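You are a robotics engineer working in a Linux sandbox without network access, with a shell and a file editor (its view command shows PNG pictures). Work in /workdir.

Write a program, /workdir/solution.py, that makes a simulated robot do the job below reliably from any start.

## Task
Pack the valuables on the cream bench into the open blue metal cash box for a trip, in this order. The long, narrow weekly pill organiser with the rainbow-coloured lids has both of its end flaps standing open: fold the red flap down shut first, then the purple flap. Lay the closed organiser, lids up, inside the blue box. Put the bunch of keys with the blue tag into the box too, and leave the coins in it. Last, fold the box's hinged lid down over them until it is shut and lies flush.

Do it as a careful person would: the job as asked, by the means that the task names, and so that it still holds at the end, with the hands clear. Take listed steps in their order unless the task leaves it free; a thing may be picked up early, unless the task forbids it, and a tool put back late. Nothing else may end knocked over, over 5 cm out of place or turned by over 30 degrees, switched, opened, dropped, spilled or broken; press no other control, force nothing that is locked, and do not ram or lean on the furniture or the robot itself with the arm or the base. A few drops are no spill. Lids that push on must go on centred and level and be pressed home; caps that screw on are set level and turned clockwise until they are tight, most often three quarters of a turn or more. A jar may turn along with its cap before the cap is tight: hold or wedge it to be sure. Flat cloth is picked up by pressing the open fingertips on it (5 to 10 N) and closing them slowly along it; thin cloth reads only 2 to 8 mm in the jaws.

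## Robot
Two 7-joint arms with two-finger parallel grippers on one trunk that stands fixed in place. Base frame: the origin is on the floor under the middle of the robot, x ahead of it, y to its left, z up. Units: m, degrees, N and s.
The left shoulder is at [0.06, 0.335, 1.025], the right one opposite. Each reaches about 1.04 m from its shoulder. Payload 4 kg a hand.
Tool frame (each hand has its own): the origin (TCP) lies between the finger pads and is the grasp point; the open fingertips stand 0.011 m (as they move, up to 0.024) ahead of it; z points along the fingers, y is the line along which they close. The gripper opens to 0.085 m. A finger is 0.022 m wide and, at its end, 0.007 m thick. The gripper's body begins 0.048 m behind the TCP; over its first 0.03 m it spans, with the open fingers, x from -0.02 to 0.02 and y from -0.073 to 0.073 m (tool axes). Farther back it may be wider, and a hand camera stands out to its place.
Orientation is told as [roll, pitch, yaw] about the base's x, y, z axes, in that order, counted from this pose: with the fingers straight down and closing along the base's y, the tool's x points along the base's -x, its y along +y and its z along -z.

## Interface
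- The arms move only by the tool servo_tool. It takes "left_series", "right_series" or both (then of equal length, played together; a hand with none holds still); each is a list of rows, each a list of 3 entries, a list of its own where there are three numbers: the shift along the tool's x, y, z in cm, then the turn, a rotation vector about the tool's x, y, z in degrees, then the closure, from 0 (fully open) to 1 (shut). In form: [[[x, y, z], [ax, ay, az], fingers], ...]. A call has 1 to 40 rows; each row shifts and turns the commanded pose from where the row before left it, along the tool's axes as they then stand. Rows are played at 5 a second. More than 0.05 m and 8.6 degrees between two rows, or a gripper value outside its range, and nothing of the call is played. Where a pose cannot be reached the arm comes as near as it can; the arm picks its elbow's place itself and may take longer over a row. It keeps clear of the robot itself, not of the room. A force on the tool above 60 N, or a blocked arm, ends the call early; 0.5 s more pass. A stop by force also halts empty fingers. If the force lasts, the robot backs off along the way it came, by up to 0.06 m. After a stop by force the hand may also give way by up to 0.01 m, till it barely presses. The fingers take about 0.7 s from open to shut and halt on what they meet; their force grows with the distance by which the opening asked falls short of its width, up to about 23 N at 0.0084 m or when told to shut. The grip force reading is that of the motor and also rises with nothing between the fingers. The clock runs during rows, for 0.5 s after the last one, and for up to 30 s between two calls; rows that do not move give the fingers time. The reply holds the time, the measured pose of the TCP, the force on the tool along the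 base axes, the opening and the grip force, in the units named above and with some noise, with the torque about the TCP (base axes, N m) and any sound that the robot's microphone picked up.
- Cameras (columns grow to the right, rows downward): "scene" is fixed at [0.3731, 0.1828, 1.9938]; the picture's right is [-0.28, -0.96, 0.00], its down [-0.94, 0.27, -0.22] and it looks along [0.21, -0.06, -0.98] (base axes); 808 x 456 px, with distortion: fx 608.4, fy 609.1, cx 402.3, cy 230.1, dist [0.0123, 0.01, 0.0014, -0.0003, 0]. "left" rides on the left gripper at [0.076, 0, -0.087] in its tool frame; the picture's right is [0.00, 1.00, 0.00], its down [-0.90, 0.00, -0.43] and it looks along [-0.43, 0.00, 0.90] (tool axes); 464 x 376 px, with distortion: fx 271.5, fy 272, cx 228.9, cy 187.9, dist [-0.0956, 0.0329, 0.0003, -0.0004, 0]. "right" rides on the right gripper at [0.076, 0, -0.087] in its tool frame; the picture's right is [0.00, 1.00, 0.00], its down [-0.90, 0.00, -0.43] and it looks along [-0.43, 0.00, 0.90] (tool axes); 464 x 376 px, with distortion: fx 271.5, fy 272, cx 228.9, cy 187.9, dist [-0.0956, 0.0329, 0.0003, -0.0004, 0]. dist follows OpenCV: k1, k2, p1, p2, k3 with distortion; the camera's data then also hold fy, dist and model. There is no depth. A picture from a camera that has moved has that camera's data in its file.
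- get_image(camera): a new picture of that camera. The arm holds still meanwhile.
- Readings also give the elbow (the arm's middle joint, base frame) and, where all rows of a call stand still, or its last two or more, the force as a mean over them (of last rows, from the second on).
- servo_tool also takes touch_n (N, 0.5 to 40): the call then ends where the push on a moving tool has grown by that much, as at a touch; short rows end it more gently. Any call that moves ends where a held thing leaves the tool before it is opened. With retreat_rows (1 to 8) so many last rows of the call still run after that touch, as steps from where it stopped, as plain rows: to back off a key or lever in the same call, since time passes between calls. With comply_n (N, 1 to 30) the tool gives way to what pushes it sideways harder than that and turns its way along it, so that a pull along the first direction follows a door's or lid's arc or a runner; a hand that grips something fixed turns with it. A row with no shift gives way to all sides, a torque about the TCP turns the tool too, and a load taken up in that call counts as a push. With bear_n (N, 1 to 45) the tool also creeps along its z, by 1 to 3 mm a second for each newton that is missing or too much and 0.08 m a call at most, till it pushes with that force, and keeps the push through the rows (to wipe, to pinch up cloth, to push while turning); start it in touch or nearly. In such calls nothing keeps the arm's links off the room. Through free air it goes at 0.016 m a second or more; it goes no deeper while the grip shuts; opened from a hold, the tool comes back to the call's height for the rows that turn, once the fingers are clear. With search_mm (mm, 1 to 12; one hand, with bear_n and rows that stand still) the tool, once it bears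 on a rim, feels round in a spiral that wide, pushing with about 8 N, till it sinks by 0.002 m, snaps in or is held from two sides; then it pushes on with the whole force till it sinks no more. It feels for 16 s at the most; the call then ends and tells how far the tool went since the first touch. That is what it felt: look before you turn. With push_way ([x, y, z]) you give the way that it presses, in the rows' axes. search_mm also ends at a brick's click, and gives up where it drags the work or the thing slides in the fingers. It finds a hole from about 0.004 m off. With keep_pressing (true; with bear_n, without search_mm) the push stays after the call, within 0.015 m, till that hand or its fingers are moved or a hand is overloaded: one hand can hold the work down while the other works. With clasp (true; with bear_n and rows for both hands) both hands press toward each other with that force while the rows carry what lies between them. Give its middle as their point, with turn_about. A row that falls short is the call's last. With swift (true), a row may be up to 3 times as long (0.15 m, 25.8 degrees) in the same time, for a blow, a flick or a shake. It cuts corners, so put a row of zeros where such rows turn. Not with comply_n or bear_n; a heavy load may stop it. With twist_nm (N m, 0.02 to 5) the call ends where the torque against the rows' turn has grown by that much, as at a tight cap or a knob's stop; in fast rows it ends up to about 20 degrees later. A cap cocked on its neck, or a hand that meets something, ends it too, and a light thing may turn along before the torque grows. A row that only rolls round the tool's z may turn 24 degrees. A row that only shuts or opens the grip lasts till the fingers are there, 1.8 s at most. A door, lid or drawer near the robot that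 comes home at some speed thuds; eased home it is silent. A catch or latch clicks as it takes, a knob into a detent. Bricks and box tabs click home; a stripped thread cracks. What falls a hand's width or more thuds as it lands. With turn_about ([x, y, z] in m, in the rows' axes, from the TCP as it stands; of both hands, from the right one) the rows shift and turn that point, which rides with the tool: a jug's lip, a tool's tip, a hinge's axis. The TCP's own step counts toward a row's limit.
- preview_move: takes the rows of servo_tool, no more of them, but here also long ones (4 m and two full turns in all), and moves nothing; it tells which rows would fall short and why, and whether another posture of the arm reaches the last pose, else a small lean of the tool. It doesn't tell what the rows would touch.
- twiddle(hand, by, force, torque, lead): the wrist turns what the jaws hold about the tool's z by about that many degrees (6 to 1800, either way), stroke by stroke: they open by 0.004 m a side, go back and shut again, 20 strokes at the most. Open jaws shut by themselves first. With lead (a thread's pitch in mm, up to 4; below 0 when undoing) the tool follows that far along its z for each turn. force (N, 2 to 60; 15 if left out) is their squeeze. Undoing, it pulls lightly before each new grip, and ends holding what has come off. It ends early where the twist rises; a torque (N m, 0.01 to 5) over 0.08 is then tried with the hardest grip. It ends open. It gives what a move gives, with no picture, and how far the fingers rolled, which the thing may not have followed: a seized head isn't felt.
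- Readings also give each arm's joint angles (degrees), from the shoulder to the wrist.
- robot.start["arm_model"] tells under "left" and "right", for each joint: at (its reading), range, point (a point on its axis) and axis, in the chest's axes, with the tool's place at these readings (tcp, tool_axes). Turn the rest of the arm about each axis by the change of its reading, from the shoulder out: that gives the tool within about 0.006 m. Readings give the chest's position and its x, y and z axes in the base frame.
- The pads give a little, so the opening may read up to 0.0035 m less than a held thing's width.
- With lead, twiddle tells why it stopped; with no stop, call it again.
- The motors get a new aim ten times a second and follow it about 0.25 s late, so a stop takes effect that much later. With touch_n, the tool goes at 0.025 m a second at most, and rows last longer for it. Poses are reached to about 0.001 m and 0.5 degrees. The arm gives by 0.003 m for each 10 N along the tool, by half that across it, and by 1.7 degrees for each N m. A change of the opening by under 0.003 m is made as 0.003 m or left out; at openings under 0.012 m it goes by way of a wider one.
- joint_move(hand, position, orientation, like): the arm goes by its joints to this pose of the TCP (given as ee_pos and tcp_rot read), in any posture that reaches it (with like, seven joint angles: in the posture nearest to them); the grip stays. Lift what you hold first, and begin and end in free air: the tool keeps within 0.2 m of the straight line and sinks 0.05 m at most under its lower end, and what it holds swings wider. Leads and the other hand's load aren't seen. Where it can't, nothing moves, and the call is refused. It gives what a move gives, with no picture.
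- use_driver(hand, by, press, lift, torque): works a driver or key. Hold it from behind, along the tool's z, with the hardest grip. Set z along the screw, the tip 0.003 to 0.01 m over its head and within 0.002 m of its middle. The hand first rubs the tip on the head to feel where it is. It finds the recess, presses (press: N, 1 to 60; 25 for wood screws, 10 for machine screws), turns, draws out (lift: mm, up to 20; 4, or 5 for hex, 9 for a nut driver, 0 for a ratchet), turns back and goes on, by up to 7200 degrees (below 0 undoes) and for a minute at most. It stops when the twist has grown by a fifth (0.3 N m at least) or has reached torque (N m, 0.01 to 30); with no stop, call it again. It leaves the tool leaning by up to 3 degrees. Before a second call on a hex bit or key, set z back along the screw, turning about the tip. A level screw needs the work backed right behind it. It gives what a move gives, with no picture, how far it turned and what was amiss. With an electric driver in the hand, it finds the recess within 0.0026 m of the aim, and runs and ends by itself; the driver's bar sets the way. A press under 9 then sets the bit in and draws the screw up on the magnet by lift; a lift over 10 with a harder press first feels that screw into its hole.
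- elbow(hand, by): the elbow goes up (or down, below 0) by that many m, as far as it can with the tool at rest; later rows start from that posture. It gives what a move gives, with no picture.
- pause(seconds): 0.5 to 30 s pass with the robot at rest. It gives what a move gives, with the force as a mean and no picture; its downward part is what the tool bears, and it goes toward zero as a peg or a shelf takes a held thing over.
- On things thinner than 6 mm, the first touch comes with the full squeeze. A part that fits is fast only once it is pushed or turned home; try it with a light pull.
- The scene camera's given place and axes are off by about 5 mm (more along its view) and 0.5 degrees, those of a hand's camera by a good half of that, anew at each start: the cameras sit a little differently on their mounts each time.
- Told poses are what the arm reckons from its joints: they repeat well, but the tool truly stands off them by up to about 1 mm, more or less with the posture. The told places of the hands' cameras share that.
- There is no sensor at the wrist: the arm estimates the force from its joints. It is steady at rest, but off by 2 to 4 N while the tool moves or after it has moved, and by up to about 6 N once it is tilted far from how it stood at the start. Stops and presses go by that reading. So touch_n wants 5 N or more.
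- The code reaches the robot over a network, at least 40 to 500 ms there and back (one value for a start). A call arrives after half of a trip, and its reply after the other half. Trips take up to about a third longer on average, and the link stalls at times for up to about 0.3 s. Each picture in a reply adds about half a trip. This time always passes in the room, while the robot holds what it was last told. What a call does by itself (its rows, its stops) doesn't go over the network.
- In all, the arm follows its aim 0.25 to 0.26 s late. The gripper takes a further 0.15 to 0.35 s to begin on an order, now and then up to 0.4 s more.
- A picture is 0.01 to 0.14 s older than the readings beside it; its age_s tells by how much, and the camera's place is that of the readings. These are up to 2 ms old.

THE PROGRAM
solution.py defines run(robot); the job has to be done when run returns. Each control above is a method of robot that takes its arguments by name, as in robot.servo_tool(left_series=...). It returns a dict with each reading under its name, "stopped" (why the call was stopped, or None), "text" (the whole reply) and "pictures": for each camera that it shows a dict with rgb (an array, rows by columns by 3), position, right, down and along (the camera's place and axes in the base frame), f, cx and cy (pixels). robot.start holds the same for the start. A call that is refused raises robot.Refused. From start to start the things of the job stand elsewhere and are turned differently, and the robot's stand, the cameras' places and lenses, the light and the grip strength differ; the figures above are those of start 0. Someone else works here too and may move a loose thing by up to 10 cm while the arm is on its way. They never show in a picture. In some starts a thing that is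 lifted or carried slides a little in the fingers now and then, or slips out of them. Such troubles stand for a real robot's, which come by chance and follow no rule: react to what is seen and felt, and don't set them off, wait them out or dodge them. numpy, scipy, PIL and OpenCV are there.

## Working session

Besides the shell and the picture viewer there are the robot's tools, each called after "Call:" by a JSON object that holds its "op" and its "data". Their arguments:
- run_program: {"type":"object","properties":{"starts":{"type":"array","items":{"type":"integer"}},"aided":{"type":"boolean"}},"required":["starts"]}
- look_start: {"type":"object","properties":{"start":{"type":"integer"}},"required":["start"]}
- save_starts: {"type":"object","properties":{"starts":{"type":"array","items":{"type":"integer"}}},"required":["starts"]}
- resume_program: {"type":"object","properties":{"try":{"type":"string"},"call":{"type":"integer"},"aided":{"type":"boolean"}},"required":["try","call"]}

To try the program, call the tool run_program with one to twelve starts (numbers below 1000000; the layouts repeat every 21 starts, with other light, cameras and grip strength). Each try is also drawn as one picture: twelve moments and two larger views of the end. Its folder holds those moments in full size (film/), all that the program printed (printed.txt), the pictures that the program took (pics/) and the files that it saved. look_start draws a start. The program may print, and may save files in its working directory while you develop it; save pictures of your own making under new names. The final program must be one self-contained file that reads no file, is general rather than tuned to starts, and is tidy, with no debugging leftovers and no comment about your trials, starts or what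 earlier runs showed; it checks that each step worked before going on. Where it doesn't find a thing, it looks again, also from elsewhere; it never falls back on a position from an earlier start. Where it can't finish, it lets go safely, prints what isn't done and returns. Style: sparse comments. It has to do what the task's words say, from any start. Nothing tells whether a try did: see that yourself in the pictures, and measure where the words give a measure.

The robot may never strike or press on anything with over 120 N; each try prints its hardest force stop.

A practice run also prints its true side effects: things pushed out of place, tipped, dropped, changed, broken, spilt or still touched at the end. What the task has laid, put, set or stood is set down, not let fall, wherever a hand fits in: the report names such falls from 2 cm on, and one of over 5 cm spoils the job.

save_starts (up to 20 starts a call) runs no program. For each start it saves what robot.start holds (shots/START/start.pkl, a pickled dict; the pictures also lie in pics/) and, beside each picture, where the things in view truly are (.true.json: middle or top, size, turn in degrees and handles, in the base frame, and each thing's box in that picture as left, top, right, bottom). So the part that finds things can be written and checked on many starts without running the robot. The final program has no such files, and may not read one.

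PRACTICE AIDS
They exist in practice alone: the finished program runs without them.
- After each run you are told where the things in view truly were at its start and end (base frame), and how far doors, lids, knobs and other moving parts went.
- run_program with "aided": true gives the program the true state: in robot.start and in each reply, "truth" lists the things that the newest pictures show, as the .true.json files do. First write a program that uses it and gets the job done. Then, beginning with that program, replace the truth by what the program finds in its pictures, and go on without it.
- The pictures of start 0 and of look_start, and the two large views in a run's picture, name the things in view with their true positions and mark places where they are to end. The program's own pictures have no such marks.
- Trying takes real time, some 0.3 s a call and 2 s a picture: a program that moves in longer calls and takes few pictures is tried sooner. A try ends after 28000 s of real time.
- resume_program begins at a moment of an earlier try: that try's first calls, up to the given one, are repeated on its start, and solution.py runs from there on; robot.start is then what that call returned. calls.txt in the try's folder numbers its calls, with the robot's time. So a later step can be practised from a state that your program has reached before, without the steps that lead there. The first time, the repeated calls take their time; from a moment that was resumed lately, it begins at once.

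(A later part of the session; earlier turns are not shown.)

Call:
{"op": "run_program", "data": {"starts": [4,6,10,15], "aided": true}}

```text
start 4: the program ran to its end; ended at 937 s after 410 calls; force stops 0; side effects: pill box tipped; pill box was dropped, not set down; weekly pill box was let fall 6 cm into its place; picture: runs/025_start4/film.png
truly, at the start (base frame, m): monday lid of the pill box middle [0.715, 0.529, 0.858], turned to 110.0 degrees (shut 0.0, open 110.0); sunday lid of the pill box middle [0.548, 0.466, 0.858], turned to 110.0 degrees (shut 0.0, open 110.0); weekly pill box middle [0.622, 0.523, 0.821], turned -159.0 degrees; cash box top [0.626, 0.007, 0.814], turned 103.0 degrees; bunch of keys middle [0.737, -0.461, 0.813], turned -106.0 degrees; cash box lid middle [0.499, -0.022, 0.944], turned to 105.0 degrees (shut 0.0, open 105.0); cash box middle [0.626, 0.007, 0.836], turned 103.0 degrees; coin middle [0.618, -0.026, 0.815], turned 13.0 degrees; coin middle [0.611, 0.004, 0.815], turned 13.0 degrees; coin middle [0.605, 0.033, 0.815], turned 13.0 degrees; coin middle [0.647, -0.019, 0.815], turned 13.0 degrees; coin middle [0.641, 0.01, 0.815], turned 13.0 degrees; coin middle [0.634, 0.039, 0.815], turned 13.0 degrees; pestle middle [0.82, 0.01, 0.89], turned -90.0 degrees; saturday lid of the pill box middle [0.565, 0.506, 0.834], turned to -0.0 degrees (shut 0.0, open 110.0); chilli middle [0.801, -0.08, 0.815], turned -80.0 degrees
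truly, at the end (base frame, m): monday lid of the pill box middle [0.653, 0.102, 0.837], turned to 0.0 degrees (shut 0.0, open 110.0); sunday lid of the pill box middle [0.689, -0.072, 0.837], turned to 0.0 degrees (shut 0.0, open 110.0); weekly pill box middle [0.684, 0.018, 0.837], turned -78.0 degrees; cash box top [0.626, 0.007, 0.814], turned 103.0 degrees; bunch of keys middle [0.737, -0.461, 0.813], turned -106.0 degrees; cash box lid middle [0.499, -0.022, 0.944], turned to 105.0 degrees (shut 0.0, open 105.0)
truly, parts that move: monday lid of the pill box turns from 0 (shut) to 110 (open) degrees: 110 at the start, -0 to 110 on the way, 0 at the end; sunday lid of the pill box turns from 0 (shut) to 110 (open) degrees: 110 at the start, -0 to 110 on the way, 0 at the end; cash box lid turns from 0 (shut) to 105 (open) degrees: 105 at the start, 105 to 105 on the way, 105 at the end; saturday lid of the pill box turns from 0 (shut) to 110 (open) degrees: -0 at the start, -0 to -0 on the way, 0 at the end; friday lid of the pill box turns from 0 (shut) to 110 (open) degrees: -0 at the start, -0 to -0 on the way, 0 at the end; thursday lid of the pill box turns from 0 (shut) to 110 (open) degrees: -0 at the start, -0 to -0 on the way, 0 at the end; wednesday lid of the pill box turns from 0 (shut) to 110 (open) degrees: -0 at the start, -0 to -0 on the way, 0 at the end; tuesday lid of the pill box turns from 0 (shut) to 110 (open) degrees: -0 at the start, -0 to -0 on the way, 0 at the end
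FORCED DROP o (0.0, -0.055, 0)
While laying the organiser in the box: forced drop.
While laying the organiser in the box: I cannot find the organiser.
While laying the organiser in the box: I cannot find the organiser.
While laying the organiser in the box: I cannot find the organiser.
While laying the organiser in the box: I cannot find the organiser.
While laying the organiser in the box: I cannot find the organiser.
While laying the organiser in the box: I cannot find the organiser.
While laying the organiser in the box: I cannot find the organiser.
While laying the organiser in the box: I cannot find the organiser.
While laying the organiser in the box: I cannot find the organiser.
While laying the organiser in the box: I cannot find the organiser.
While laying the organiser in the box: I cannot find the organiser.
While laying the organiser in the box: I cannot find the organiser.
While laying the organiser in the box: I cannot find the organiser.
While laying the organiser in the box: I cannot find the organiser.
While laying the organiser in the box: I cannot find the organiser.
While laying the organiser in the box: I cannot find the organiser.
While laying the organiser in the box: I cannot find the organiser.
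While laying the organiser in the box: I cannot find the organiser.
While laying the organiser in the box: I cannot find the organiser.
While laying the organiser in the box: I cannot find the organiser.
Not done: laying the organiser in the box; putting the keys into the box; shutting the box.

start 6: the program ran to its end; ended at 285 s after 122 calls; force stops 0; side effects: keys was dropped, not set down; bunch of keys was let fall 8 cm into its place; picture: runs/025_start6/film.png
truly, at the start (base frame, m): monday lid of the pill box middle [0.618, 0.366, 0.858], turned to 110.0 degrees (shut 0.0, open 110.0); sunday lid of the pill box middle [0.65, 0.541, 0.858], turned to 110.0 degrees (shut 0.0, open 110.0); weekly pill box middle [0.66, 0.449, 0.821], turned 80.0 degrees; cash box top [0.634, 0.027, 0.814], turned -63.0 degrees; bunch of keys middle [0.693, -0.483, 0.813], turned -150.0 degrees; cash box lid middle [0.75, 0.085, 0.944], turned to 105.0 degrees (shut 0.0, open 105.0); coin middle [0.607, 0.047, 0.815], turned -153.0 degrees; coin middle [0.621, 0.02, 0.815], turned -153.0 degrees; cash box middle [0.634, 0.027, 0.836], turned -63.0 degrees; coin middle [0.634, -0.007, 0.815], turned -153.0 degrees; coin middle [0.634, 0.06, 0.815], turned -153.0 degrees; tuesday lid of the pill box middle [0.653, 0.39, 0.834], turned to -0.0 degrees (shut 0.0, open 110.0); coin middle [0.647, 0.034, 0.815], turned -153.0 degrees; coin middle [0.661, 0.007, 0.815], turned -153.0 degrees; wednesday lid of the pill box middle [0.659, 0.419, 0.834], turned to -0.0 degrees (shut 0.0, open 110.0)
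truly, at the end (base frame, m): monday lid of the pill box middle [0.578, 0.096, 0.84], turned to -0.0 degrees (shut 0.0, open 110.0); sunday lid of the pill box middle [0.656, -0.064, 0.84], turned to -0.0 degrees (shut 0.0, open 110.0); weekly pill box middle [0.62, 0.018, 0.827], turned -64.0 degrees; cash box top [0.633, 0.026, 0.814], turned -63.0 degrees; bunch of keys middle [0.675, 0.044, 0.818], turned -76.0 degrees; cash box lid middle [0.631, 0.025, 0.886], turned to -0.0 degrees (shut 0.0, open 105.0)
truly, parts that move: monday lid of the pill box turns from 0 (shut) to 110 (open) degrees: 110 at the start, -0 to 110 on the way, -0 at the end; sunday lid of the pill box turns from 0 (shut) to 110 (open) degrees: 110 at the start, -0 to 110 on the way, -0 at the end; cash box lid turns from 0 (shut) to 105 (open) degrees: 105 at the start, -0 to 105 on the way, -0 at the end; tuesday lid of the pill box turns from 0 (shut) to 110 (open) degrees: -0 at the start, -0 to -0 on the way, -0 at the end; wednesday lid of the pill box turns from 0 (shut) to 110 (open) degrees: -0 at the start, -0 to -0 on the way, -0 at the end; thursday lid of the pill box turns from 0 (shut) to 110 (open) degrees: -0 at the start, -0 to -0 on the way, -0 at the end; friday lid of the pill box turns from 0 (shut) to 110 (open) degrees: -0 at the start, -0 to -0 on the way, -0 at the end; saturday lid of the pill box turns from 0 (shut) to 110 (open) degrees: -0 at the start, -0 to -0 on the way, -0 at the end
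FORCED DROP o (0.06, -0.01, 0)
While laying the organiser in the box: forced drop.
FORCED DROP k (0.0, -0.055, 0.005)
While putting the keys into the box: forced drop.
The box is packed and shut.

start 10: the program ran to its end; ended at 444 s after 184 calls; force stops 1, the hardest at 60 N; side effects: bunch of keys was let fall 3 cm into its place; picture: runs/025_start10/film.png
truly, at the start (base frame, m): monday lid of the pill box middle [0.711, 0.479, 0.858], turned to 110.0 degrees (shut 0.0, open 110.0); sunday lid of the pill box middle [0.712, 0.301, 0.858], turned to 110.0 degrees (shut 0.0, open 110.0); weekly pill box middle [0.685, 0.39, 0.821], turned -90.0 degrees; cash box top [0.667, -0.05, 0.814], turned -89.0 degrees; bunch of keys middle [0.567, -0.229, 0.813], turned -6.0 degrees; cash box lid middle [0.797, -0.047, 0.944], turned to 105.0 degrees (shut 0.0, open 105.0); coin middle [0.652, -0.05, 0.815], turned -179.0 degrees; coin middle [0.653, -0.08, 0.815], turned -179.0 degrees; coin middle [0.652, -0.02, 0.815], turned -179.0 degrees; cash box middle [0.667, -0.05, 0.836], turned -89.0 degrees
truly, at the end (base frame, m): monday lid of the pill box middle [0.654, -0.138, 0.84], turned to -0.0 degrees (shut 0.0, open 110.0); sunday lid of the pill box middle [0.644, 0.04, 0.84], turned to -0.0 degrees (shut 0.0, open 110.0); weekly pill box middle [0.645, -0.049, 0.827], turned 93.0 degrees; cash box top [0.667, -0.05, 0.814], turned -89.0 degrees; bunch of keys middle [0.658, -0.045, 0.845], turned 97.0 degrees; cash box lid middle [0.665, -0.05, 0.886], turned to -0.0 degrees (shut 0.0, open 105.0)
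truly, parts that move: monday lid of the pill box turns from 0 (shut) to 110 (open) degrees: 110 at the start, -0 to 110 on the way, -0 at the end; sunday lid of the pill box turns from 0 (shut) to 110 (open) degrees: 110 at the start, -0 to 110 on the way, -0 at the end; cash box lid turns from 0 (shut) to 105 (open) degrees: 105 at the start, -0 to 105 on the way, -0 at the end; tuesday lid of the pill box turns from 0 (shut) to 110 (open) degrees: -0 at the start, -0 to -0 on the way, -0 at the end; wednesday lid of the pill box turns from 0 (shut) to 110 (open) degrees: -0 at the start, -0 to -0 on the way, -0 at the end; thursday lid of the pill box turns from 0 (shut) to 110 (open) degrees: -0 at the start, -0 to -0 on the way, -0 at the end; friday lid of the pill box turns from 0 (shut) to 110 (open) degrees: -0 at the start, -0 to -0 on the way, -0 at the end; saturday lid of the pill box turns from 0 (shut) to 110 (open) degrees: -0 at the start, -0 to -0 on the way, -0 at the end
FORCED DROP o (-0.08, -0.03, 0)
While laying the organiser in the box: forced drop.
While laying the organiser in the box: the box has moved.
While laying the organiser in the box: the box has moved.
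FORCED DROP k (0.0, -0.055, 0.005)
While putting the keys into the box: forced drop.
The box is packed and shut.

start 15: the program ran to its end; ended at 1015 s after 431 calls; force stops 0; side effects: pill box tipped; pill box was dropped, not set down; weekly pill box was let fall 5 cm into its place; picture: runs/025_start15/film.png
truly, at the start (base frame, m): monday lid of the pill box middle [0.504, 0.308, 0.858], turned to 110.0 degrees (shut 0.0, open 110.0); sunday lid of the pill box middle [0.628, 0.437, 0.858], turned to 110.0 degrees (shut 0.0, open 110.0); weekly pill box middle [0.585, 0.354, 0.821], turned 46.0 degrees; cash box top [0.634, -0.023, 0.814], turned -15.0 degrees; bunch of keys middle [0.574, -0.234, 0.813], turned 56.0 degrees; cash box lid middle [0.668, 0.102, 0.944], turned to 105.0 degrees (shut 0.0, open 105.0); coin middle [0.601, -0.03, 0.815], turned -105.0 degrees; coin middle [0.609, -0.001, 0.815], turned -105.0 degrees; cash box middle [0.634, -0.023, 0.836], turned -15.0 degrees; coin middle [0.63, -0.038, 0.815], turned -105.0 degrees; coin middle [0.638, -0.009, 0.815], turned -105.0 degrees; coin middle [0.659, -0.045, 0.815], turned -105.0 degrees; coin middle [0.667, -0.016, 0.815], turned -105.0 degrees; pestle middle [0.82, 0.01, 0.89], turned -90.0 degrees
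truly, at the end (base frame, m): monday lid of the pill box middle [0.668, -0.267, 0.814], turned to 0.0 degrees (shut 0.0, open 110.0); sunday lid of the pill box middle [0.517, -0.172, 0.816], turned to 0.0 degrees (shut 0.0, open 110.0); weekly pill box middle [0.596, -0.215, 0.828], turned 148.0 degrees; cash box top [0.634, -0.023, 0.814], turned -15.0 degrees; bunch of keys middle [0.573, -0.236, 0.813], turned 56.0 degrees; cash box lid middle [0.668, 0.102, 0.944], turned to 105.0 degrees (shut 0.0, open 105.0); saturday lid of the pill box middle [0.543, -0.188, 0.816], turned to 0.0 degrees (shut 0.0, open 110.0); friday lid of the pill box middle [0.568, -0.203, 0.816], turned to 0.0 degrees (shut 0.0, open 110.0)
truly, parts that move: monday lid of the pill box turns from 0 (shut) to 110 (open) degrees: 110 at the start, -0 to 110 on the way, 0 at the end; sunday lid of the pill box turns from 0 (shut) to 110 (open) degrees: 110 at the start, -0 to 110 on the way, 0 at the end; cash box lid turns from 0 (shut) to 105 (open) degrees: 105 at the start, 105 to 105 on the way, 105 at the end; tuesday lid of the pill box turns from 0 (shut) to 110 (open) degrees: -0 at the start, -0 to -0 on the way, 0 at the end; wednesday lid of the pill box turns from 0 (shut) to 110 (open) degrees: -0 at the start, -0 to -0 on the way, 0 at the end; thursday lid of the pill box turns from 0 (shut) to 110 (open) degrees: -0 at the start, -0 to -0 on the way, -0 at the end; friday lid of the pill box turns from 0 (shut) to 110 (open) degrees: -0 at the start, -0 to -0 on the way, 0 at the end; saturday lid of the pill box turns from 0 (shut) to 110 (open) degrees: -0 at the start, -0 to -0 on the way, 0 at the end
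FORCED DROP o (0.03, -0.075, 0)
While laying the organiser in the box: forced drop.
While laying the organiser in the box: I cannot find the organiser.
While laying the organiser in the box: I cannot find the organiser.
While laying the organiser in the box: I cannot find the organiser.
While laying the organiser in the box: I cannot find the organiser.
While laying the organiser in the box: I cannot find the organiser.
While laying the organiser in the box: I cannot find the organiser.
While laying the organiser in the box: I cannot find the organiser.
While laying the organiser in the box: I cannot find the organiser.
While laying the organiser in the box: I cannot find the organiser.
While laying the organiser in the box: I cannot find the organiser.
While laying the organiser in the box: I cannot find the organiser.
While laying the organiser in the box: I cannot find the organiser.
While laying the organiser in the box: I cannot find the organiser.
While laying the organiser in the box: I cannot find the organiser.
While laying the organiser in the box: I cannot find the organiser.
While laying the organiser in the box: I cannot find the organiser.
While laying the organiser in the box: I cannot find the organiser.
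While laying the organiser in the box: I cannot find the organiser.
While laying the organiser in the box: I cannot find the organiser.
While laying the organiser in the box: I cannot find the organiser.
Not done: laying the organiser in the box; putting the keys into the box; shutting the box.
```

```bash
cd /workdir && grep -n -A75 "FORCED DROP o" runs/025_start10/log.txt | cut -c1-200; grep -n "60 N\|above" runs/025_start10/log.txt | cut -c1-260
```

```text
67:FORCED DROP o (-0.08, -0.03, 0)
68-  [44] t98 l n5 tn- [0.616, 0.031, 0.912] F [-1.5, 0.2, 1.3] w 0.0477 j [34, 47, 24, 63, -29, 70, -100]  
69-  [45] t99 l n1 tn- [0.616, 0.031, 0.912] F [-0.7, 0.1, 1.4] w 0.0848 j [34, 47, 24, 63, -29, 70, -100]  
70-While laying the organiser in the box: forced drop.
71-== let_go
72-  [46] t101 l n1 tn- [0.616, 0.031, 0.912] F [-0.6, 0.1, 1.4] w 0.0 j [34, 47, 24, 63, -29, 70, -100]  
73-  [47] t106 l n20 tn- [0.328, 0.454, 1.095] F [-1.9, -1.7, 0.7] w 0.0 j [14, -4, 37, 101, 2, 82, -47]  
74-  [48] joint_move [-5.6, -2.8, 17.5, 99.2, 0.9, 83.7, -46.7] None
75-  [49] get_image scene  O[0.615, -0.005, 0.853] 91.0 t16 K[0.567, -0.229, 0.813] -6.0 t0 B[0.667, -0.05, 0.836] -89.0 t0 cas105.0
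76-    find_box: q0.95 lid 105.0 [0.668, -0.051, 0.81] yaw -88.6 tilt 0.0 ERR [1.4, -0.8] 0.4 (0.9s)
77-    fit_organiser: q0.92 lid 0.0 [0.611, -0.012, 0.81] yaw 93.3 tilt 0.0 ERR [-4.0, -7.0] 2.3 (0.2s)
78-    fit_organiser: q0.92 lid 0.0 [0.611, -0.012, 0.81] yaw 93.9 tilt 0.0 ERR [-4.3, -7.1] 2.9 (0.3s)
79-    fit_organiser: q0.92 lid 0.0 [0.611, -0.012, 0.81] yaw 93.3 tilt 0.0 ERR [-4.0, -7.0] 2.3 (0.2s)
80-    choose: right [0.629, -0.09, 1.144] yaw -150 lean [-11.0, -11.0] d0.688 bend 91-91 wind 179/179 (0.1s)
81-  [51] t115 r n17 tn- [0.628, -0.089, 1.145] F [0.6, -0.4, 1.2] w 0.0851 j [30, 35, 25, 43, -23, 92, 17]  
82-  [52] get_image right  O[0.615, -0.005, 0.853] 91.0 t16 K[0.567, -0.229, 0.813] -6.0 t0 B[0.667, -0.05, 0.836] -89.0 t0 cas105.0
83-    mount_error: [-4.1  0.1  6.9] (0.9s)
84-    choose: right [0.581, -0.046, 1.014] yaw -150 lean [-11.0, -11.0] d0.594 bend 65-65 wind 166/166 (0.1s)
85-  [54] t118 r n6 tn- [0.579, -0.045, 1.015] F [-1.6, -0.1, 1.1] w 0.0851 j [41, 31, 25, 74, -21, 65, 17]  
86-  [55] get_image right  O[0.615, -0.005, 0.853] 91.0 t16 K[0.567, -0.229, 0.813] -6.0 t0 B[0.667, -0.05, 0.836] -89.0 t0 cas105.0
87-    mount_error: [-3.9  0.1  6.6] (1.5s)
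88-    fit_organiser: q0.53 lid 0.0 [0.616, -0.008, 0.816] yaw 90.0 tilt 0.0 ERR [0.6, -3.0] -1.0 (0.2s)
89-    fit_organiser: q0.31 lid 0.0 [0.637, -0.007, 0.816] yaw 97.6 tilt 0.0 ERR [22.0, -1.6] 6.6 (0.2s)
90-    fit_organiser: q0.52 lid 0.0 [0.616, -0.008, 0.816] yaw 90.0 tilt 0.0 ERR [0.6, -3.0] -1.0 (0.2s)
91-    fit_organiser: q0.90 lid 0.0 [0.614, -0.003, 0.843] yaw 91.5 tilt 17.4 ERR [-0.7, 2.2] 0.5 (0.2s)
92-    fit_organiser: q0.90 lid 0.0 [0.614, -0.003, 0.843] yaw 91.5 tilt 17.3 ERR [-0.8, 2.2] 0.5 (0.2s)
93-    fit_organiser: q0.90 lid 0.0 [0.614, -0.003, 0.843] yaw 91.5 tilt 17.3 ERR [-0.7, 2.2] 0.5 (0.2s)
94-    fit_organiser: q0.90 lid 0.0 [0.614, -0.003, 0.842] yaw 91.5 tilt 17.4 ERR [-0.7, 2.2] 0.5 (0.2s)
95-    fit_organiser: q0.90 lid 0.0 [0.614, -0.003, 0.843] yaw 91.5 tilt 17.3 ERR [-0.7, 2.2] 0.5 (0.2s)
96-    fit_organiser: q0.90 lid 0.0 [0.614, -0.003, 0.842] yaw 91.5 tilt 17.4 ERR [-0.7, 2.2] 0.5 (0.2s)
97-    fit_organiser: q0.90 lid 0.0 [0.614, -0.003, 0.843] yaw 91.5 tilt 17.4 ERR [-0.8, 2.2] 0.5 (0.1s)
98-    fit_organiser: q0.90 lid 0.0 [0.614, -0.003, 0.843] yaw 91.5 tilt 17.3 ERR [-0.8, 2.2] 0.5 (0.1s)
99-    fit_organiser: q0.90 lid 0.0 [0.614, -0.003, 0.843] yaw 91.5 tilt 17.4 ERR [-0.8, 2.2] 0.5 (0.1s)
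100-    fit_organiser: q0.90 lid 0.0 [0.614, -0.003, 0.843] yaw 91.5 tilt 17.4 ERR [-0.8, 2.2] 0.5 (0.1s)
101-    fit_organiser: q0.90 lid 0.0 [0.614, -0.003, 0.843] yaw 91.5 tilt 17.4 ERR [-0.8, 2.2] 0.5 (0.1s)
102-    fit_organiser: q0.90 lid 0.0 [0.614, -0.003, 0.842] yaw 91.5 tilt 17.4 ERR [-0.8, 2.2] 0.5 (0.1s)
103-    flap_stands: False (0.0s)
104-    flap_stands: False (0.0s)
105-    survey: box q0.97 lid 105.6 [0.667, -0.051, 0.81] yaw -88.6 tilt 0.0 ERR [0.1, -1.1] 0.4 scene_error [-7.   5.4  0. ] (11.5s)
106-== pack_organiser
107-    search_keys: ['[0.57, -0.233, 0.81] yaw 0.0 tilt 0.0 ERR [3.0, -3.5] 6.0', '[0.448, 0.1, 0.81] yaw 0.0 tilt 0.0 ERR [-119.5, 329.0] 6.0', '[0.653, 0.095, 0.81] yaw 105.0 tilt 0.0 ERR [85.5, 32
108-    choose: right [0.671, -0.031, 0.891] yaw -150 lean [-0.0, -0.0] d0.704 bend 79-87 wind 169/175 (0.6s)
109-  [57] t134 r n4 tn- [0.613, -0.008, 0.952] F [0.5, 0.1, 0.5] w 0.0 j [39, 52, 25, 45, -19, 86, 9]  
110-  [58] t138 r n15 tn5 [0.613, -0.008, 0.893] F [-0.3, -0.6, 2.8] w 0.0 j [40, 54, 25, 52, -21, 78, 11] stopped in row 15 (right hand): TOUCH 
111-  [59] t139 r n1 tn- [0.614, -0.01, 0.892] F [-1.1, -0.5, 5.5] w 0.0 j [40, 53, 25, 53, -21, 77, 11]  
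112-  [60] t142 r n15 tn- [0.67, -0.032, 0.889] F [1.0, 0.4, 2.8] w 0.0 j [32, 61, 24, 36, -21, 85, 12]  
113-  [61] t144 r n5 tn- [0.671, -0.032, 0.95] F [0.0, 0.0, 0.4] w 0.0 j [31, 60, 24, 25, -21, 96, 10]  
114-    slide_clear: done (0.8s)
115-== let_go
116-  [62] t149 r n20 tn- [0.329, -0.451, 1.1] F [2.5, 0.7, -0.6] w 0.0 j [16, -4, 38, 100, 2, 84, 52]  
117-  [63] get_image scene  O[0.673, -0.029, 0.85] 91.0 t14 K[0.567, -0.229, 0.813] -6.0 t0 B[0.667, -0.05, 0.836] -89.0 t0 cas105.0
118-    find_box: q0.97 lid 105.0 [0.668, -0.051, 0.81] yaw -88.6 tilt 0.0 ERR [1.1, -0.6] 0.4 (1.1s)
119-    fit_organiser: q0.98 lid 0.0 [0.671, -0.036, 0.81] yaw 92.6 tilt 0.0 ERR [-1.9, -6.7] 1.6 (0.1s)
120-    fit_organiser: q0.98 lid 0.0 [0.671, -0.036, 0.81] yaw 92.8 tilt 0.0 ERR [-2.0, -6.7] 1.8 (0.1s)
121-    fit_organiser: q0.98 lid 0.0 [0.671, -0.036, 0.81] yaw 92.6 tilt 0.0 ERR [-1.9, -6.7] 1.6 (0.1s)
122-    choose: right [0.628, -0.09, 1.144] yaw -150 lean [-11.0, -11.0] d0.688 bend 91-91 wind 179/179 (0.1s)
123-  [65] t156 r n17 tn- [0.627, -0.09, 1.145] F [-0.9, -0.6, 1.4] w 0.0851 j [30, 35, 26, 43, -23, 92, 17]  
124-  [66] get_image right  O[0.673, -0.029, 0.85] 91.0 t14 K[0.567, -0.229, 0.813] -6.0 t0 B[0.667, -0.05, 0.836] -89.0 t0 cas105.0
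125-    choose: right [0.641, -0.07, 1.014] yaw -150 lean [-11.0, -11.0] d0.634 bend 70-70 wind 174/174 (0.1s)
126-  [68] t159 r n6 tn- [0.639, -0.07, 1.014] F [-0.5, 0.2, -0.5] w 0.0851 j [34, 38, 26, 63, -25, 70, 22]  
127-  [69] get_image right  O[0.673, -0.029, 0.85] 91.0 t14 K[0.567, -0.229, 0.813] -6.0 t0 B[0.667, -0.05, 0.836] -89.0 t0 cas105.0
128-    fit_organiser: q0.59 lid 0.0 [0.674, -0.032, 0.816] yaw 90.5 tilt 0.0 ERR [0.6, -3.0] -0.5 (0.1s)
129-    fit_organiser: q0.31 lid 0.0 [0.69, -0.032, 0.816] yaw 92.3 tilt 0.0 ERR [16.6, -2.5] 1.3 (0.1s)
130-    fit_organiser: q0.59 lid 0.0 [0.674, -0.032, 0.816] yaw 90.5 tilt 0.0 ERR [0.6, -3.0] -0.5 (0.1s)
131-    fit_organiser: q0.98 lid 0.0 [0.673, -0.027, 0.839] yaw 91.4 tilt 15.1 ERR [-0.4, 1.7] 0.4 (0.1s)
132-    fit_organiser: q0.97 lid 0.0 [0.673, -0.027, 0.839] yaw 91.3 tilt 15.1 ERR [-0.4, 1.7] 0.3 (0.1s)
133-    fit_organiser: q0.97 lid 0.0 [0.673, -0.027, 0.839] yaw 91.3 tilt 15.1 ERR [-0.4, 1.7] 0.3 (0.1s)
134-    fit_organiser: q0.99 lid 0.0 [0.673, -0.027, 0.839] yaw 91.4 tilt 15.1 ERR [-0.4, 1.7] 0.4 (0.1s)
135-    fit_organiser: q0.99 lid 0.0 [0.673, -0.027, 0.839] yaw 91.3 tilt 15.2 ERR [-0.4, 1.7] 0.3 (0.1s)
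136-    fit_organiser: q0.99 lid 0.0 [0.673, -0.027, 0.839] yaw 91.4 tilt 15.1 ERR [-0.4, 1.7] 0.4 (0.1s)
137-    fit_organiser: q0.97 lid 0.0 [0.673, -0.027, 0.839] yaw 91.3 tilt 15.2 ERR [-0.4, 1.7] 0.3 (0.1s)
138-    fit_organiser: q0.98 lid 0.0 [0.673, -0.027, 0.839] yaw 91.3 tilt 15.2 ERR [-0.4, 1.7] 0.3 (0.1s)
139-    fit_organiser: q0.97 lid 0.0 [0.673, -0.027, 0.839] yaw 91.3 tilt 15.2 ERR [-0.4, 1.7] 0.3 (0.1s)
140-    fit_organiser: q0.98 lid 0.0 [0.673, -0.027, 0.839] yaw 91.4 tilt 15.1 ERR [-0.4, 1.7] 0.4 (0.1s)
141-    fit_organiser: q0.98 lid 0.0 [0.673, -0.027, 0.839] yaw 91.4 tilt 15.1 ERR [-0.4, 1.7] 0.4 (0.1s)
142-    fit_organiser: q0.98 lid 0.0 [0.673, -0.027, 0.839] yaw 91.3 tilt 15.2 ERR [-0.4, 1.7] 0.3 (0.1s)
54:  [34] t74 l n4 tn- [0.675, 0.305, 0.86] F [-2.8, -0.8, 0.4] w 0.0 j [-5, 42, -13, 84, 16, 40, 105] stopped in row 4 (left hand): the force on the tool passed its limit at 60 N (the readings are from after the stop) click
```

View /workdir/runs/025_start10/film.png

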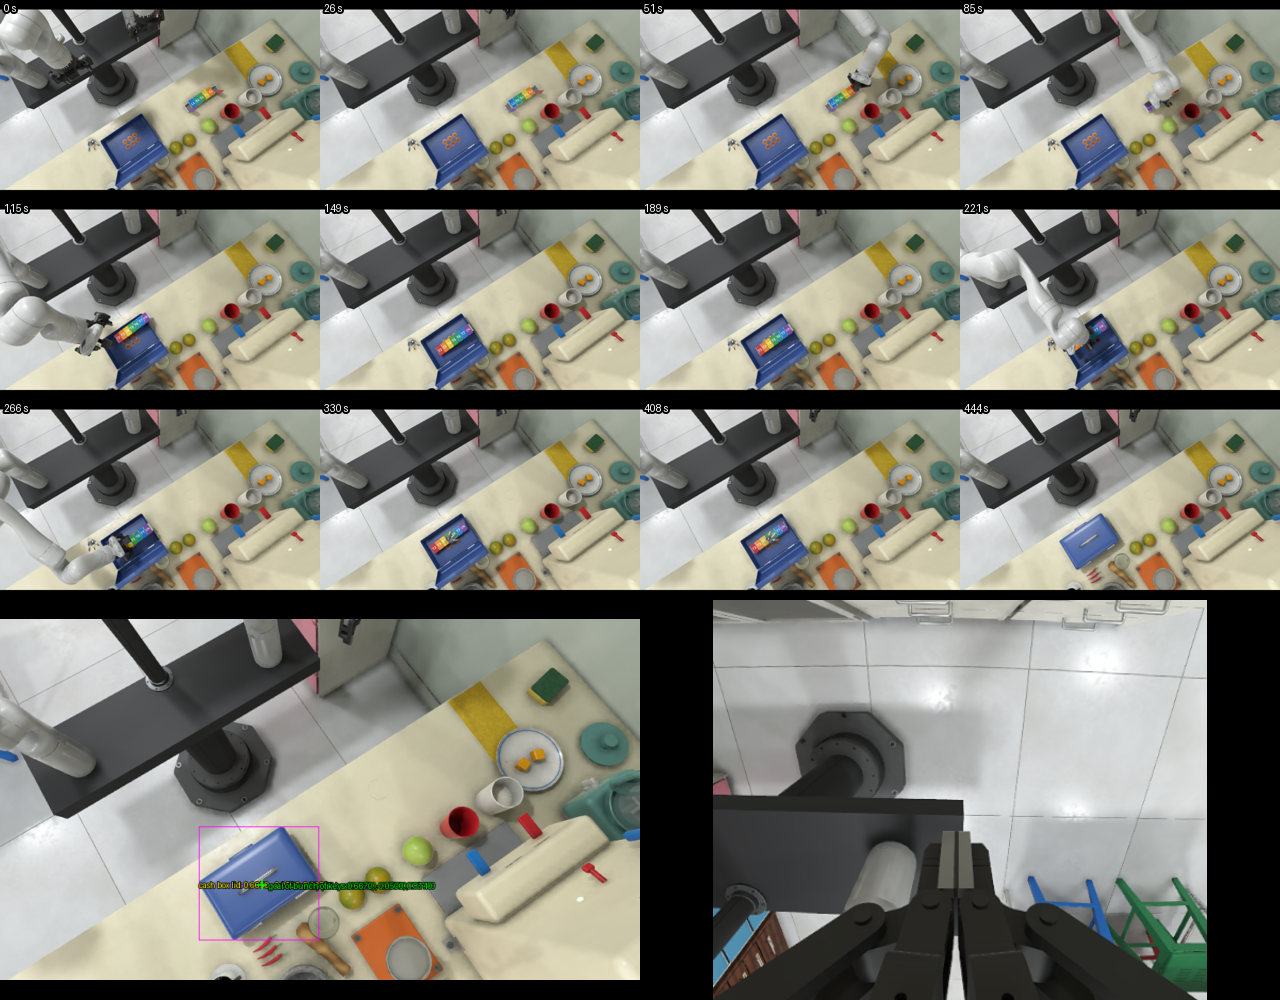

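```bash
cd /workdir && sed -n 24,60p runs/025_start10/log.txt | cut -c1-230; grep -h -B5 "limit at" runs/021_start18/log.txt runs/021_start20/log.txt | cut -c1-200; sed -n 143,260p runs/025_start10/log.txt | grep -v "fit_organiser" | cut -c1-200 | head -70
```

```text
    flap_stands: True (0.0s)
    flap_stands: True (0.0s)
    survey: box q0.99 lid 105.6 [0.667, -0.051, 0.81] yaw -88.6 tilt 0.0 ERR [0.4, -1.2] 0.4 scene_error [-7.3  5.8  0. ] (6.9s)
== fold_flap 0
    choose: left [0.676, 0.479, 0.869] yaw 120 lean [-11.0, 11.0] d0.690 bend 58-79 wind 110/112 (0.3s)
  [13] t36 l n12 tn- [0.733, 0.49, 0.953] F [-1.2, 0.1, -1.6] w 0.0 j [-22, 54, -7, 39, -8, 80, 79]  
  [14] get_image left  O[0.685, 0.39, 0.821] -90.0 t0 K[0.567, -0.229, 0.813] -6.0 t0 B[0.667, -0.05, 0.836] -89.0 t0 mon110.0 sun110.0 cas105.0
    fit_organiser: q0.81 lid 0.0 [0.685, 0.391, 0.81] yaw -90.1 tilt 0.0 ERR [-0.4, 0.7] -0.1 (0.2s)
  [15] t40 l n13 tn9 [0.744, 0.48, 0.896] F [-0.8, -1.8, 0.7] w 0.0 j [-20, 57, -7, 44, -8, 72, 79]  
  [16] t44 l n18 tn9 [0.676, 0.479, 0.869] F [0.4, -1.1, 0.4] w 0.0 j [-24, 49, -9, 67, -8, 58, 83]  
  [17] t45 l n4 tn- [0.677, 0.48, 0.865] F [0.5, -1.5, -1.6] w 0.0 j [-24, 49, -9, 68, -8, 58, 83]  
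  [18] t46 l n4 tn- [0.677, 0.479, 0.863] F [-1.7, -1.3, 2.2] w 0.0 j [-24, 49, -9, 68, -8, 57, 83]  
  [19] t48 l n4 tn- [0.677, 0.479, 0.862] F [-3.2, -1.4, 6.9] w 0.0 j [-24, 49, -9, 68, -8, 57, 83]  
  [20] t49 l n4 tn- [0.676, 0.479, 0.862] F [-3.7, -2.3, 11.7] w 0.0 j [-24, 49, -9, 68, -8, 57, 83]  
  [21] t51 l n4 tn- [0.676, 0.479, 0.862] F [-6.0, -2.8, 17.2] w 0.0 j [-24, 49, -9, 68, -8, 56, 83]  
  [22] t52 l n4 tn- [0.678, 0.481, 0.86] F [-6.8, -1.6, 19.3] w 0.0 j [-25, 49, -9, 68, -8, 56, 84]  click
  [23] t53 l n2 tn- [0.675, 0.479, 0.868] F [-1.3, -1.4, -0.8] w 0.0 j [-25, 49, -9, 68, -8, 58, 83]  
    press: top 0.0230 clicked True (0.0s)
  [24] t54 l n3 tn- [0.664, 0.49, 0.926] F [0.2, -1.0, -0.1] w 0.0 j [-26, 44, -9, 65, -8, 65, 83]  
== fold_flap 6
    choose: left [0.674, 0.307, 0.869] yaw 60 lean [-15.0, 0.0] d0.635 bend 48-68 wind 79/90 (0.4s)
  [26] t58 l n10 tn- [0.715, 0.307, 0.99] F [-2.2, -2.0, -1.4] w 0.0 j [-5, 40, -15, 62, 12, 64, 111]  
  [27] get_image left  O[0.682, 0.39, 0.821] -89.0 t0 K[0.567, -0.229, 0.813] -6.0 t0 B[0.667, -0.05, 0.836] -89.0 t0 sun110.0 cas105.0
    fit_organiser: q1.00 lid 0.0 [0.682, 0.389, 0.81] yaw -88.9 tilt 0.0 ERR [0.5, -1.1] 0.1 (0.2s)
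  [28] t63 l n21 tn9 [0.74, 0.306, 0.894] F [-2.2, -0.8, -1.1] w 0.0 j [-4, 48, -14, 64, 14, 54, 108]  
  [29] t67 l n18 tn9 [0.672, 0.304, 0.867] F [-1.4, -0.8, -0.7] w 0.0 j [-5, 42, -13, 84, 15, 41, 105]  
  [30] t68 l n4 tn- [0.672, 0.304, 0.864] F [-0.9, -0.4, -0.2] w 0.0 j [-5, 42, -13, 84, 15, 41, 105]  
  [31] t70 l n4 tn- [0.673, 0.304, 0.862] F [-1.2, -1.9, 2.5] w 0.0 j [-5, 42, -13, 84, 15, 40, 105]  
  [32] t71 l n4 tn- [0.674, 0.304, 0.861] F [-4.0, -1.6, 7.2] w 0.0 j [-5, 42, -13, 84, 15, 40, 105]  
  [33] t72 l n4 tn- [0.674, 0.304, 0.86] F [-4.9, -1.8, 11.1] w 0.0 j [-5, 42, -13, 84, 16, 40, 105]  
  [34] t74 l n4 tn- [0.675, 0.305, 0.86] F [-2.8, -0.8, 0.4] w 0.0 j [-5, 42, -13, 84, 16, 40, 105] stopped in row 4 (left hand): the force on the tool passed its limit at 60 N (the readings are from after the stop) click
  [35] t75 l n1 tn- [0.673, 0.304, 0.868] F [-2.6, -3.6, -1.9] w 0.0 j [-5, 41, -14, 84, 16, 41, 105]  
    press: top 0.0232 clicked True (0.0s)
  [36] t76 l n3 tn- [0.657, 0.304, 0.926] F [-1.8, -0.9, 1.1] w 0.0 j [-6, 36, -16, 83, 14, 47, 106]  
== pack_organiser
    choose: left [0.649, -0.049, 0.843] yaw -89 lean [-0.0, 10.0] d0.701 bend 71-81 wind 108/309 (0.1s)
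  [38] t79 l n8 tn- [0.678, 0.372, 0.915] F [-3.0, -2.5, -2.5] w 0.0707 j [-1, 48, -4, 57, 13, 75, 84]  
  [42] t99 l n1 tn- [0.71, 0.311, 0.861] F [-0.2, 0.1, 4.2] w 0.0 j [-14, 50, -32, 74, 35, 50, 46]  
  [43] t100 l n1 tn- [0.71, 0.311, 0.86] F [-0.8, -0.7, 8.7] w 0.0 j [-14, 50, -32, 75, 35, 49, 46]  
  [44] t101 l n1 tn- [0.71, 0.311, 0.86] F [-2.6, 0.0, 13.7] w 0.0 j [-14, 50, -32, 75, 35, 49, 46]  
  [45] t102 l n1 tn- [0.711, 0.311, 0.86] F [-3.9, 0.1, 18.0] w 0.0 j [-14, 50, -32, 75, 35, 49, 46]  
  [46] t103 l n1 tn- [0.711, 0.311, 0.859] F [-5.5, 1.0, 23.0] w 0.0 j [-14, 50, -32, 75, 35, 48, 45]  
  [47] t104 l n1 tn- [0.712, 0.31, 0.859] F [0.2, -0.6, 3.7] w 0.0 j [-14, 50, -32, 75, 35, 48, 45] stopped in row 1 (left hand): the force on the tool passed its limit at 60 N (the readings are from 
--
  [15] t39 l n19 tn9 [0.688, 0.154, 0.869] F [0.2, -0.6, 0.1] w 0.0 j [6, 55, 10, 60, -41, 71, -27]  
  [16] t41 l n1 tn- [0.689, 0.152, 0.866] F [0.2, -1.2, 1.3] w 0.0 j [6, 55, 10, 60, -41, 70, -26]  
  [17] t41 l n1 tn- [0.689, 0.153, 0.863] F [1.0, -1.0, 3.5] w 0.0 j [6, 55, 10, 61, -41, 70, -26]  
  [18] t42 l n1 tn- [0.689, 0.153, 0.862] F [-0.7, -0.2, 7.5] w 0.0 j [6, 55, 10, 61, -41, 70, -26]  
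  [19] t43 l n1 tn- [0.689, 0.153, 0.861] F [-0.8, 0.4, 11.2] w 0.0 j [6, 55, 9, 61, -41, 69, -26]  
  [20] t44 l n1 tn- [0.689, 0.153, 0.86] F [0.5, 0.1, 3.3] w 0.0 j [6, 55, 9, 61, -41, 69, -26] stopped in row 1 (left hand): the force on the tool passed its limit at 60 N (the readings are from afte
    flap_stands: False (0.0s)
    flap_stands: False (0.0s)
    survey: box q0.91 lid 105.5 [0.667, -0.051, 0.81] yaw -88.6 tilt 0.0 ERR [0.5, -1.1] 0.4 scene_error [-7.4  5.5  0. ] (7.7s)
== pack_organiser
    choose: right [0.649, -0.052, 0.841] yaw -89 lean [-0.0, -0.0] d0.682 bend 68-83 wind 245/233 (0.1s)
  [71] t167 r n11 tn- [0.675, -0.055, 0.941] F [-0.4, -0.4, 0.1] w 0.0701 j [20, 53, 9, 45, -23, 80, 80]  
  [72] get_image right  O[0.673, -0.029, 0.85] 91.0 t14 K[0.567, -0.229, 0.813] -6.0 t0 B[0.667, -0.05, 0.836] -89.0 t0 cas105.0
  [73] t172 r n17 tn8 [0.676, -0.034, 0.862] F [0.5, -0.2, 1.3] w 0.0701 j [22, 58, 8, 49, -22, 71, 80]  
  [74] t173 r n1 tn- [0.676, -0.034, 0.863] F [-0.1, 0.0, 2.1] w 0.0477 j [22, 58, 8, 49, -22, 71, 80]  
  [75] t175 r n3 tn- [0.676, -0.034, 0.888] F [-0.2, -0.4, -1.2] w 0.0477 j [22, 56, 8, 47, -22, 75, 79]  
  [76] t176 r n3 tn- [0.648, -0.052, 0.91] F [0.5, 0.4, 1.9] w 0.0477 j [30, 54, 15, 47, -12, 80, 72]  
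  [77] get_image scene  O[0.644, -0.05, 0.896] 92.0 t1 K[0.567, -0.229, 0.813] -6.0 t0 B[0.667, -0.05, 0.836] -89.0 t0 cas105.0
    box_has_moved: True (0.1s)
While laying the organiser in the box: the box has moved.
== let_go
  [78] t177 r n1 tn- [0.648, -0.052, 0.91] F [1.2, -0.1, 0.2] w 0.0477 j [30, 54, 15, 46, -12, 80, 72]  
  [79] t179 r n8 tn- [0.676, -0.034, 0.888] F [0.5, 0.8, -0.8] w 0.0477 j [23, 56, 10, 47, -23, 74, 80]  
  [80] t182 r n10 tn5 [0.676, -0.034, 0.863] F [-0.7, -1.1, 0.8] w 0.0477 j [23, 58, 9, 49, -23, 71, 80] stopped in row 9 (right hand): TOUCH 
  [81] t183 r n1 tn- [0.676, -0.034, 0.863] F [-0.1, -0.8, 0.7] w 0.0701 j [23, 58, 9, 49, -23, 71, 80]  
  [82] t185 r n6 tn- [0.678, -0.054, 0.939] F [-0.4, -0.2, 0.4] w 0.0701 j [21, 54, 9, 43, -22, 81, 79]  
  [83] t190 r n20 tn- [0.33, -0.452, 1.099] F [-0.1, 0.3, 0.2] w 0.0701 j [2, -3, 25, 100, 1, 83, 93]  
  [84] get_image scene  O[0.672, -0.029, 0.85] 91.0 t14 K[0.567, -0.229, 0.813] -6.0 t0 B[0.667, -0.05, 0.836] -89.0 t0 cas105.0
    find_box: q0.97 lid 105.0 [0.668, -0.051, 0.81] yaw -88.6 tilt 0.0 ERR [1.5, -0.6] 0.4 (1.1s)
    choose: right [0.629, -0.09, 1.144] yaw -150 lean [-11.0, -11.0] d0.688 bend 91-91 wind 179/179 (0.1s)
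  [86] t198 r n17 tn- [0.628, -0.091, 1.145] F [-1.3, -0.8, 0.6] w 0.0848 j [26, 34, 16, 44, -17, 90, 15]  
  [87] get_image right  O[0.672, -0.029, 0.85] 91.0 t14 K[0.567, -0.229, 0.813] -6.0 t0 B[0.667, -0.05, 0.836] -89.0 t0 cas105.0
    choose: right [0.64, -0.069, 1.014] yaw -150 lean [-11.0, -11.0] d0.633 bend 69-69 wind 174/174 (0.1s)
  [89] t200 r n6 tn- [0.639, -0.07, 1.015] F [0.4, -0.1, 0.2] w 0.0848 j [29, 36, 16, 63, -18, 68, 18]  
  [90] get_image right  O[0.672, -0.029, 0.85] 91.0 t14 K[0.567, -0.229, 0.813] -6.0 t0 B[0.667, -0.05, 0.836] -89.0 t0 cas105.0
    flap_stands: False (0.0s)
    flap_stands: False (0.0s)
    survey: box q0.91 lid 105.5 [0.667, -0.051, 0.81] yaw -88.6 tilt 0.0 ERR [0.3, -1.3] 0.4 scene_error [-7.2  5.7  0. ] (8.6s)
== pack_organiser
    choose: right [0.649, -0.052, 0.841] yaw 91 lean [0.0, -0.0] d0.682 bend 67-83 wind 64/53 (0.1s)
  [92] t211 r n18 tn- [0.674, -0.055, 0.94] F [0.3, -0.8, 1.5] w 0.0701 j [29, 54, 33, 47, -41, 83, -92]  
  [93] get_image right  O[0.672, -0.029, 0.85] 91.0 t14 K[0.567, -0.229, 0.813] -6.0 t0 B[0.667, -0.05, 0.836] -89.0 t0 cas105.0
  [94] t215 r n17 tn8 [0.675, -0.031, 0.863] F [-0.8, -0.5, 0.6] w 0.0701 j [31, 59, 32, 50, -42, 76, -92]  
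  [95] t218 r n1 tn- [0.676, -0.03, 0.864] F [0.3, -1.3, 3.2] w 0.048 j [31, 59, 32, 50, -42, 76, -92]  
  [96] t219 r n3 tn- [0.675, -0.031, 0.888] F [0.1, -0.7, -1.2] w 0.048 j [32, 58, 34, 48, -42, 79, -92]  
  [97] t221 r n8 tn- [0.648, -0.052, 0.909] F [-0.2, 0.0, -0.5] w 0.048 j [38, 57, 39, 47, -32, 84, -99]  
  [98] get_image scene  O[0.645, -0.053, 0.895] 91.0 t0 K[0.567, -0.229, 0.813] -6.0 t0 B[0.667, -0.05, 0.836] -89.0 t0 cas105.0
    box_has_moved: True (0.1s)
While laying the organiser in the box: the box has moved.
== let_go
  [99] t222 r n1 tn- [0.648, -0.051, 0.91] F [-0.4, 0.5, -0.1] w 0.048 j [38, 57, 39, 47, -32, 84, -99]  
  [100] t224 r n8 tn- [0.675, -0.031, 0.888] F [0.4, -0.4, -1.4] w 0.048 j [31, 58, 32, 48, -42, 79, -93]  
  [101] t227 r n10 tn5 [0.676, -0.031, 0.864] F [-0.9, -0.8, -0.3] w 0.048 j [31, 59, 31, 50, -42, 76, -92] stopped in row 9 (right hand): TOUCH 
  [102] t228 r n1 tn- [0.676, -0.031, 0.864] F [-0.6, -0.6, -0.4] w 0.0701 j [31, 59, 31, 50, -42, 76, -92]  
  [103] t230 r n6 tn- [0.677, -0.051, 0.94] F [-0.2, 0.0, 0.8] w 0.0701 j [28, 55, 32, 44, -40, 85, -94]  
  [104] t235 r n20 tn- [0.332, -0.452, 1.098] F [0.6, 0.5, -0.4] w 0.0701 j [23, -4, 45, 100, 3, 83, -48]  
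  [105] get_image scene  O[0.672, -0.029, 0.85] 92.0 t14 K[0.567, -0.229, 0.813] -6.0 t0 B[0.667, -0.05, 0.836] -89.0 t0 cas105.0
    find_box: q0.97 lid 105.0 [0.668, -0.051, 0.81] yaw -88.6 tilt 0.0 ERR [1.3, -0.9] 0.4 (0.8s)
    choose: right [0.607, -0.064, 1.144] yaw 150 lean [-15.0, 0.0] d0.683 bend 93-93 wind 110/110 (0.1s)
  [107] t242 r n17 tn- [0.607, -0.064, 1.142] F [-0.8, 0.3, 0.7] w 0.0848 j [40, 34, 26, 46, -9, 89, -50]  
  [108] get_image right  O[0.672, -0.029, 0.85] 92.0 t14 K[0.567, -0.229, 0.813] -6.0 t0 B[0.667, -0.05, 0.836] -89.0 t0 cas105.0
    choose: right [0.626, -0.035, 1.014] yaw 150 lean [-15.0, 0.0] d0.640 bend 75-75 wind 102/102 (0.1s)
  [110] t244 r n6 tn- [0.626, -0.035, 1.015] F [0.5, 0.2, 1.1] w 0.0848 j [44, 39, 26, 61, -11, 69, -51]  
  [111] get_image right  O[0.672, -0.029, 0.85] 92.0 t14 K[0.567, -0.229, 0.813] -6.0 t0 B[0.667, -0.05, 0.836] -89.0 t0 cas105.0
    flap_stands: False (0.0s)
    flap_stands: False (0.0s)
    survey: box q0.94 lid 105.2 [0.667, -0.05, 0.81] yaw -88.5 tilt 0.0 ERR [-0.3, -0.4] 0.5 scene_error [-6.  5.  0.] (10.2s)
== pack_organiser
    choose: right [0.649, -0.071, 0.844] yaw -89 lean [1.0, -20.0] d0.649 bend 58-68 wind 265/249 (0.1s)
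  [113] t258 r n28 tn- [0.678, -0.099, 0.925] F [-1.2, -1.5, -0.9] w 0.0701 j [-2, 54, -17, 56, -23, 70, 92]  
  [114] get_image right  O[0.672, -0.029, 0.85] 92.0 t14 K[0.567, -0.229, 0.813] -6.0 t0 B[0.667, -0.05, 0.836] -89.0 t0 cas105.0
  [115] t263 r n17 tn8 [0.677, -0.053, 0.858] F [-1.4, 0.2, 0.7] w 0.0701 j [2, 58, -18, 61, -23, 59, 93]  
  [116] t264 r n1 tn- [0.677, -0.053, 0.859] F [-1.0, -0.6, 0.1] w 0.048 j [2, 58, -18, 61, -23, 59, 92]  
  [117] t266 r n3 tn- [0.676, -0.054, 0.884] F [-0.8, 0.2, -0.3] w 0.048 j [2, 56, -18, 60, -22, 61, 91]  
  [118] t267 r n3 tn- [0.649, -0.071, 0.911] F [0.2, 0.2, -1.9] w 0.048 j [10, 49, -10, 61, -13, 66, 81]  
  [119] get_image scene  O[0.644, -0.05, 0.896] 92.0 t1 K[0.567, -0.229, 0.813] -6.0 t0 B[0.667, -0.05, 0.836] -89.0 t0 cas105.0
```

```bash
cd /workdir && grep -rhoE "limit at [0-9]+ N" runs/*/ --include=*.txt | sort | uniq -c; grep -rlE "limit at [0-9]+ N" runs/*/ --include=*.txt; ls runs/025_start10; sed -n 40,46p runs/025_start10/calls.txt | cut -c1-400; for f in runs/02[0-5]_start*/log.txt; do grep -E "^== fold_flap|click" -A1 $f | grep -E "choose|click" | grep -v "press:" | head -4 | sed -E 's/.*(lean \[[^]]*\]).*/\1/; s/.*(F \[[^]]*\]).*(limit)?.*/\1/' | tr '\n' ' '; echo $f $(grep -c "limit at" $f); done
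```

```text
      3 limit at 60 N
runs/021_start18/log.txt
runs/021_start20/log.txt
runs/025_start10/log.txt
calls.txt
film
film.png
log.txt
pics
printed.txt
solution.py
40 83.3 s servo_tool
41 85.2 s servo_tool
42 86.4 s servo_tool
43 96.0 s servo_tool
44 97.6 s servo_tool
45 99.0 s servo_tool
46 100.8 s servo_tool
lean [-11.0, 11.0] F [-3.7, -1.9, 23.1] lean [-15.0, 0.0] F [-2.8, 0.6, 13.2] runs/020_start10/log.txt 0
lean [-11.0, -11.0] F [0.7, -0.6, 12.7] lean [-0.0, -0.0] F [-4.3, 0.3, 20.8] runs/020_start11/log.txt 0
F [-6.0, 3.7, 26.1] lean [-30.0, 0.0] F [-4.3, 2.3, 18.6] F [-0.8, -0.3, -0.7] runs/020_start12/log.txt 0
lean [-0.0, -0.0] F [-5.0, 0.1, 14.2] lean [-0.0, -0.0] F [-0.6, 0.0, 12.8] runs/020_start13/log.txt 0
lean [-15.0, 0.0] F [-3.4, 0.0, 18.8] lean [-0.0, -0.0] F [-2.4, 1.5, 13.8] runs/020_start14/log.txt 0
lean [-0.0, -0.0] F [-6.3, -0.6, 22.6] lean [-0.0, -0.0] F [-4.0, -1.4, 32.1] runs/020_start9/log.txt 0
lean [-0.0, -0.0] F [-5.6, 1.1, 21.6] lean [-0.0, -0.0] F [-5.6, -0.6, 19.7] runs/021_start15/log.txt 0
lean [-0.0, -0.0] F [-4.9, 1.1, 15.4] lean [-0.0, -0.0] F [-4.8, -2.8, 22.3] runs/021_start16/log.txt 0
lean [-0.0, -0.0] F [-3.9, -1.6, 11.9] lean [-0.0, -0.0] F [-0.7, -1.4, 10.0] runs/021_start17/log.txt 0
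lean [-0.0, -0.0] lean [-0.0, -0.0] F [-4.2, -1.8, 21.2] lean [-15.0, 0.0] runs/021_start18/log.txt 1
lean [-0.0, -0.0] F [-5.1, -0.6, 20.5] lean [-0.0, -0.0] F [-4.0, 0.5, 14.7] runs/021_start19/log.txt 0
lean [0.0, 30.0] F [0.5, 0.1, 3.3] lean [-0.0, -0.0] F [-3.5, 0.8, 17.8] runs/021_start20/log.txt 1
lean [-0.0, -0.0] F [-6.1, 1.7, 23.0] lean [-0.0, -0.0] F [-2.0, 0.5, 14.3] runs/024_start15/log.txt 0
lean [-15.0, 0.0] F [-4.1, -3.2, 12.1] lean [-15.0, 0.0] F [-4.4, -0.5, 6.3] runs/024_start29/log.txt 0
lean [-11.0, 11.0] F [-6.8, -1.6, 19.3] lean [-15.0, 0.0] F [-2.8, -0.8, 0.4] runs/025_start10/log.txt 1
lean [-0.0, -0.0] F [-5.2, 0.9, 22.7] lean [-0.0, -0.0] F [-3.3, 0.5, 13.4] runs/025_start15/log.txt 0
lean [-11.0, -11.0] F [-2.8, 1.2, 18.3] lean [-0.0, -0.0] F [-1.9, -0.1, 13.9] runs/025_start4/log.txt 0
lean [-0.0, -0.0] F [-5.6, -1.9, 18.1] lean [-0.0, -0.0] F [-5.4, -2.6, 24.9] runs/025_start6/log.txt 0
```

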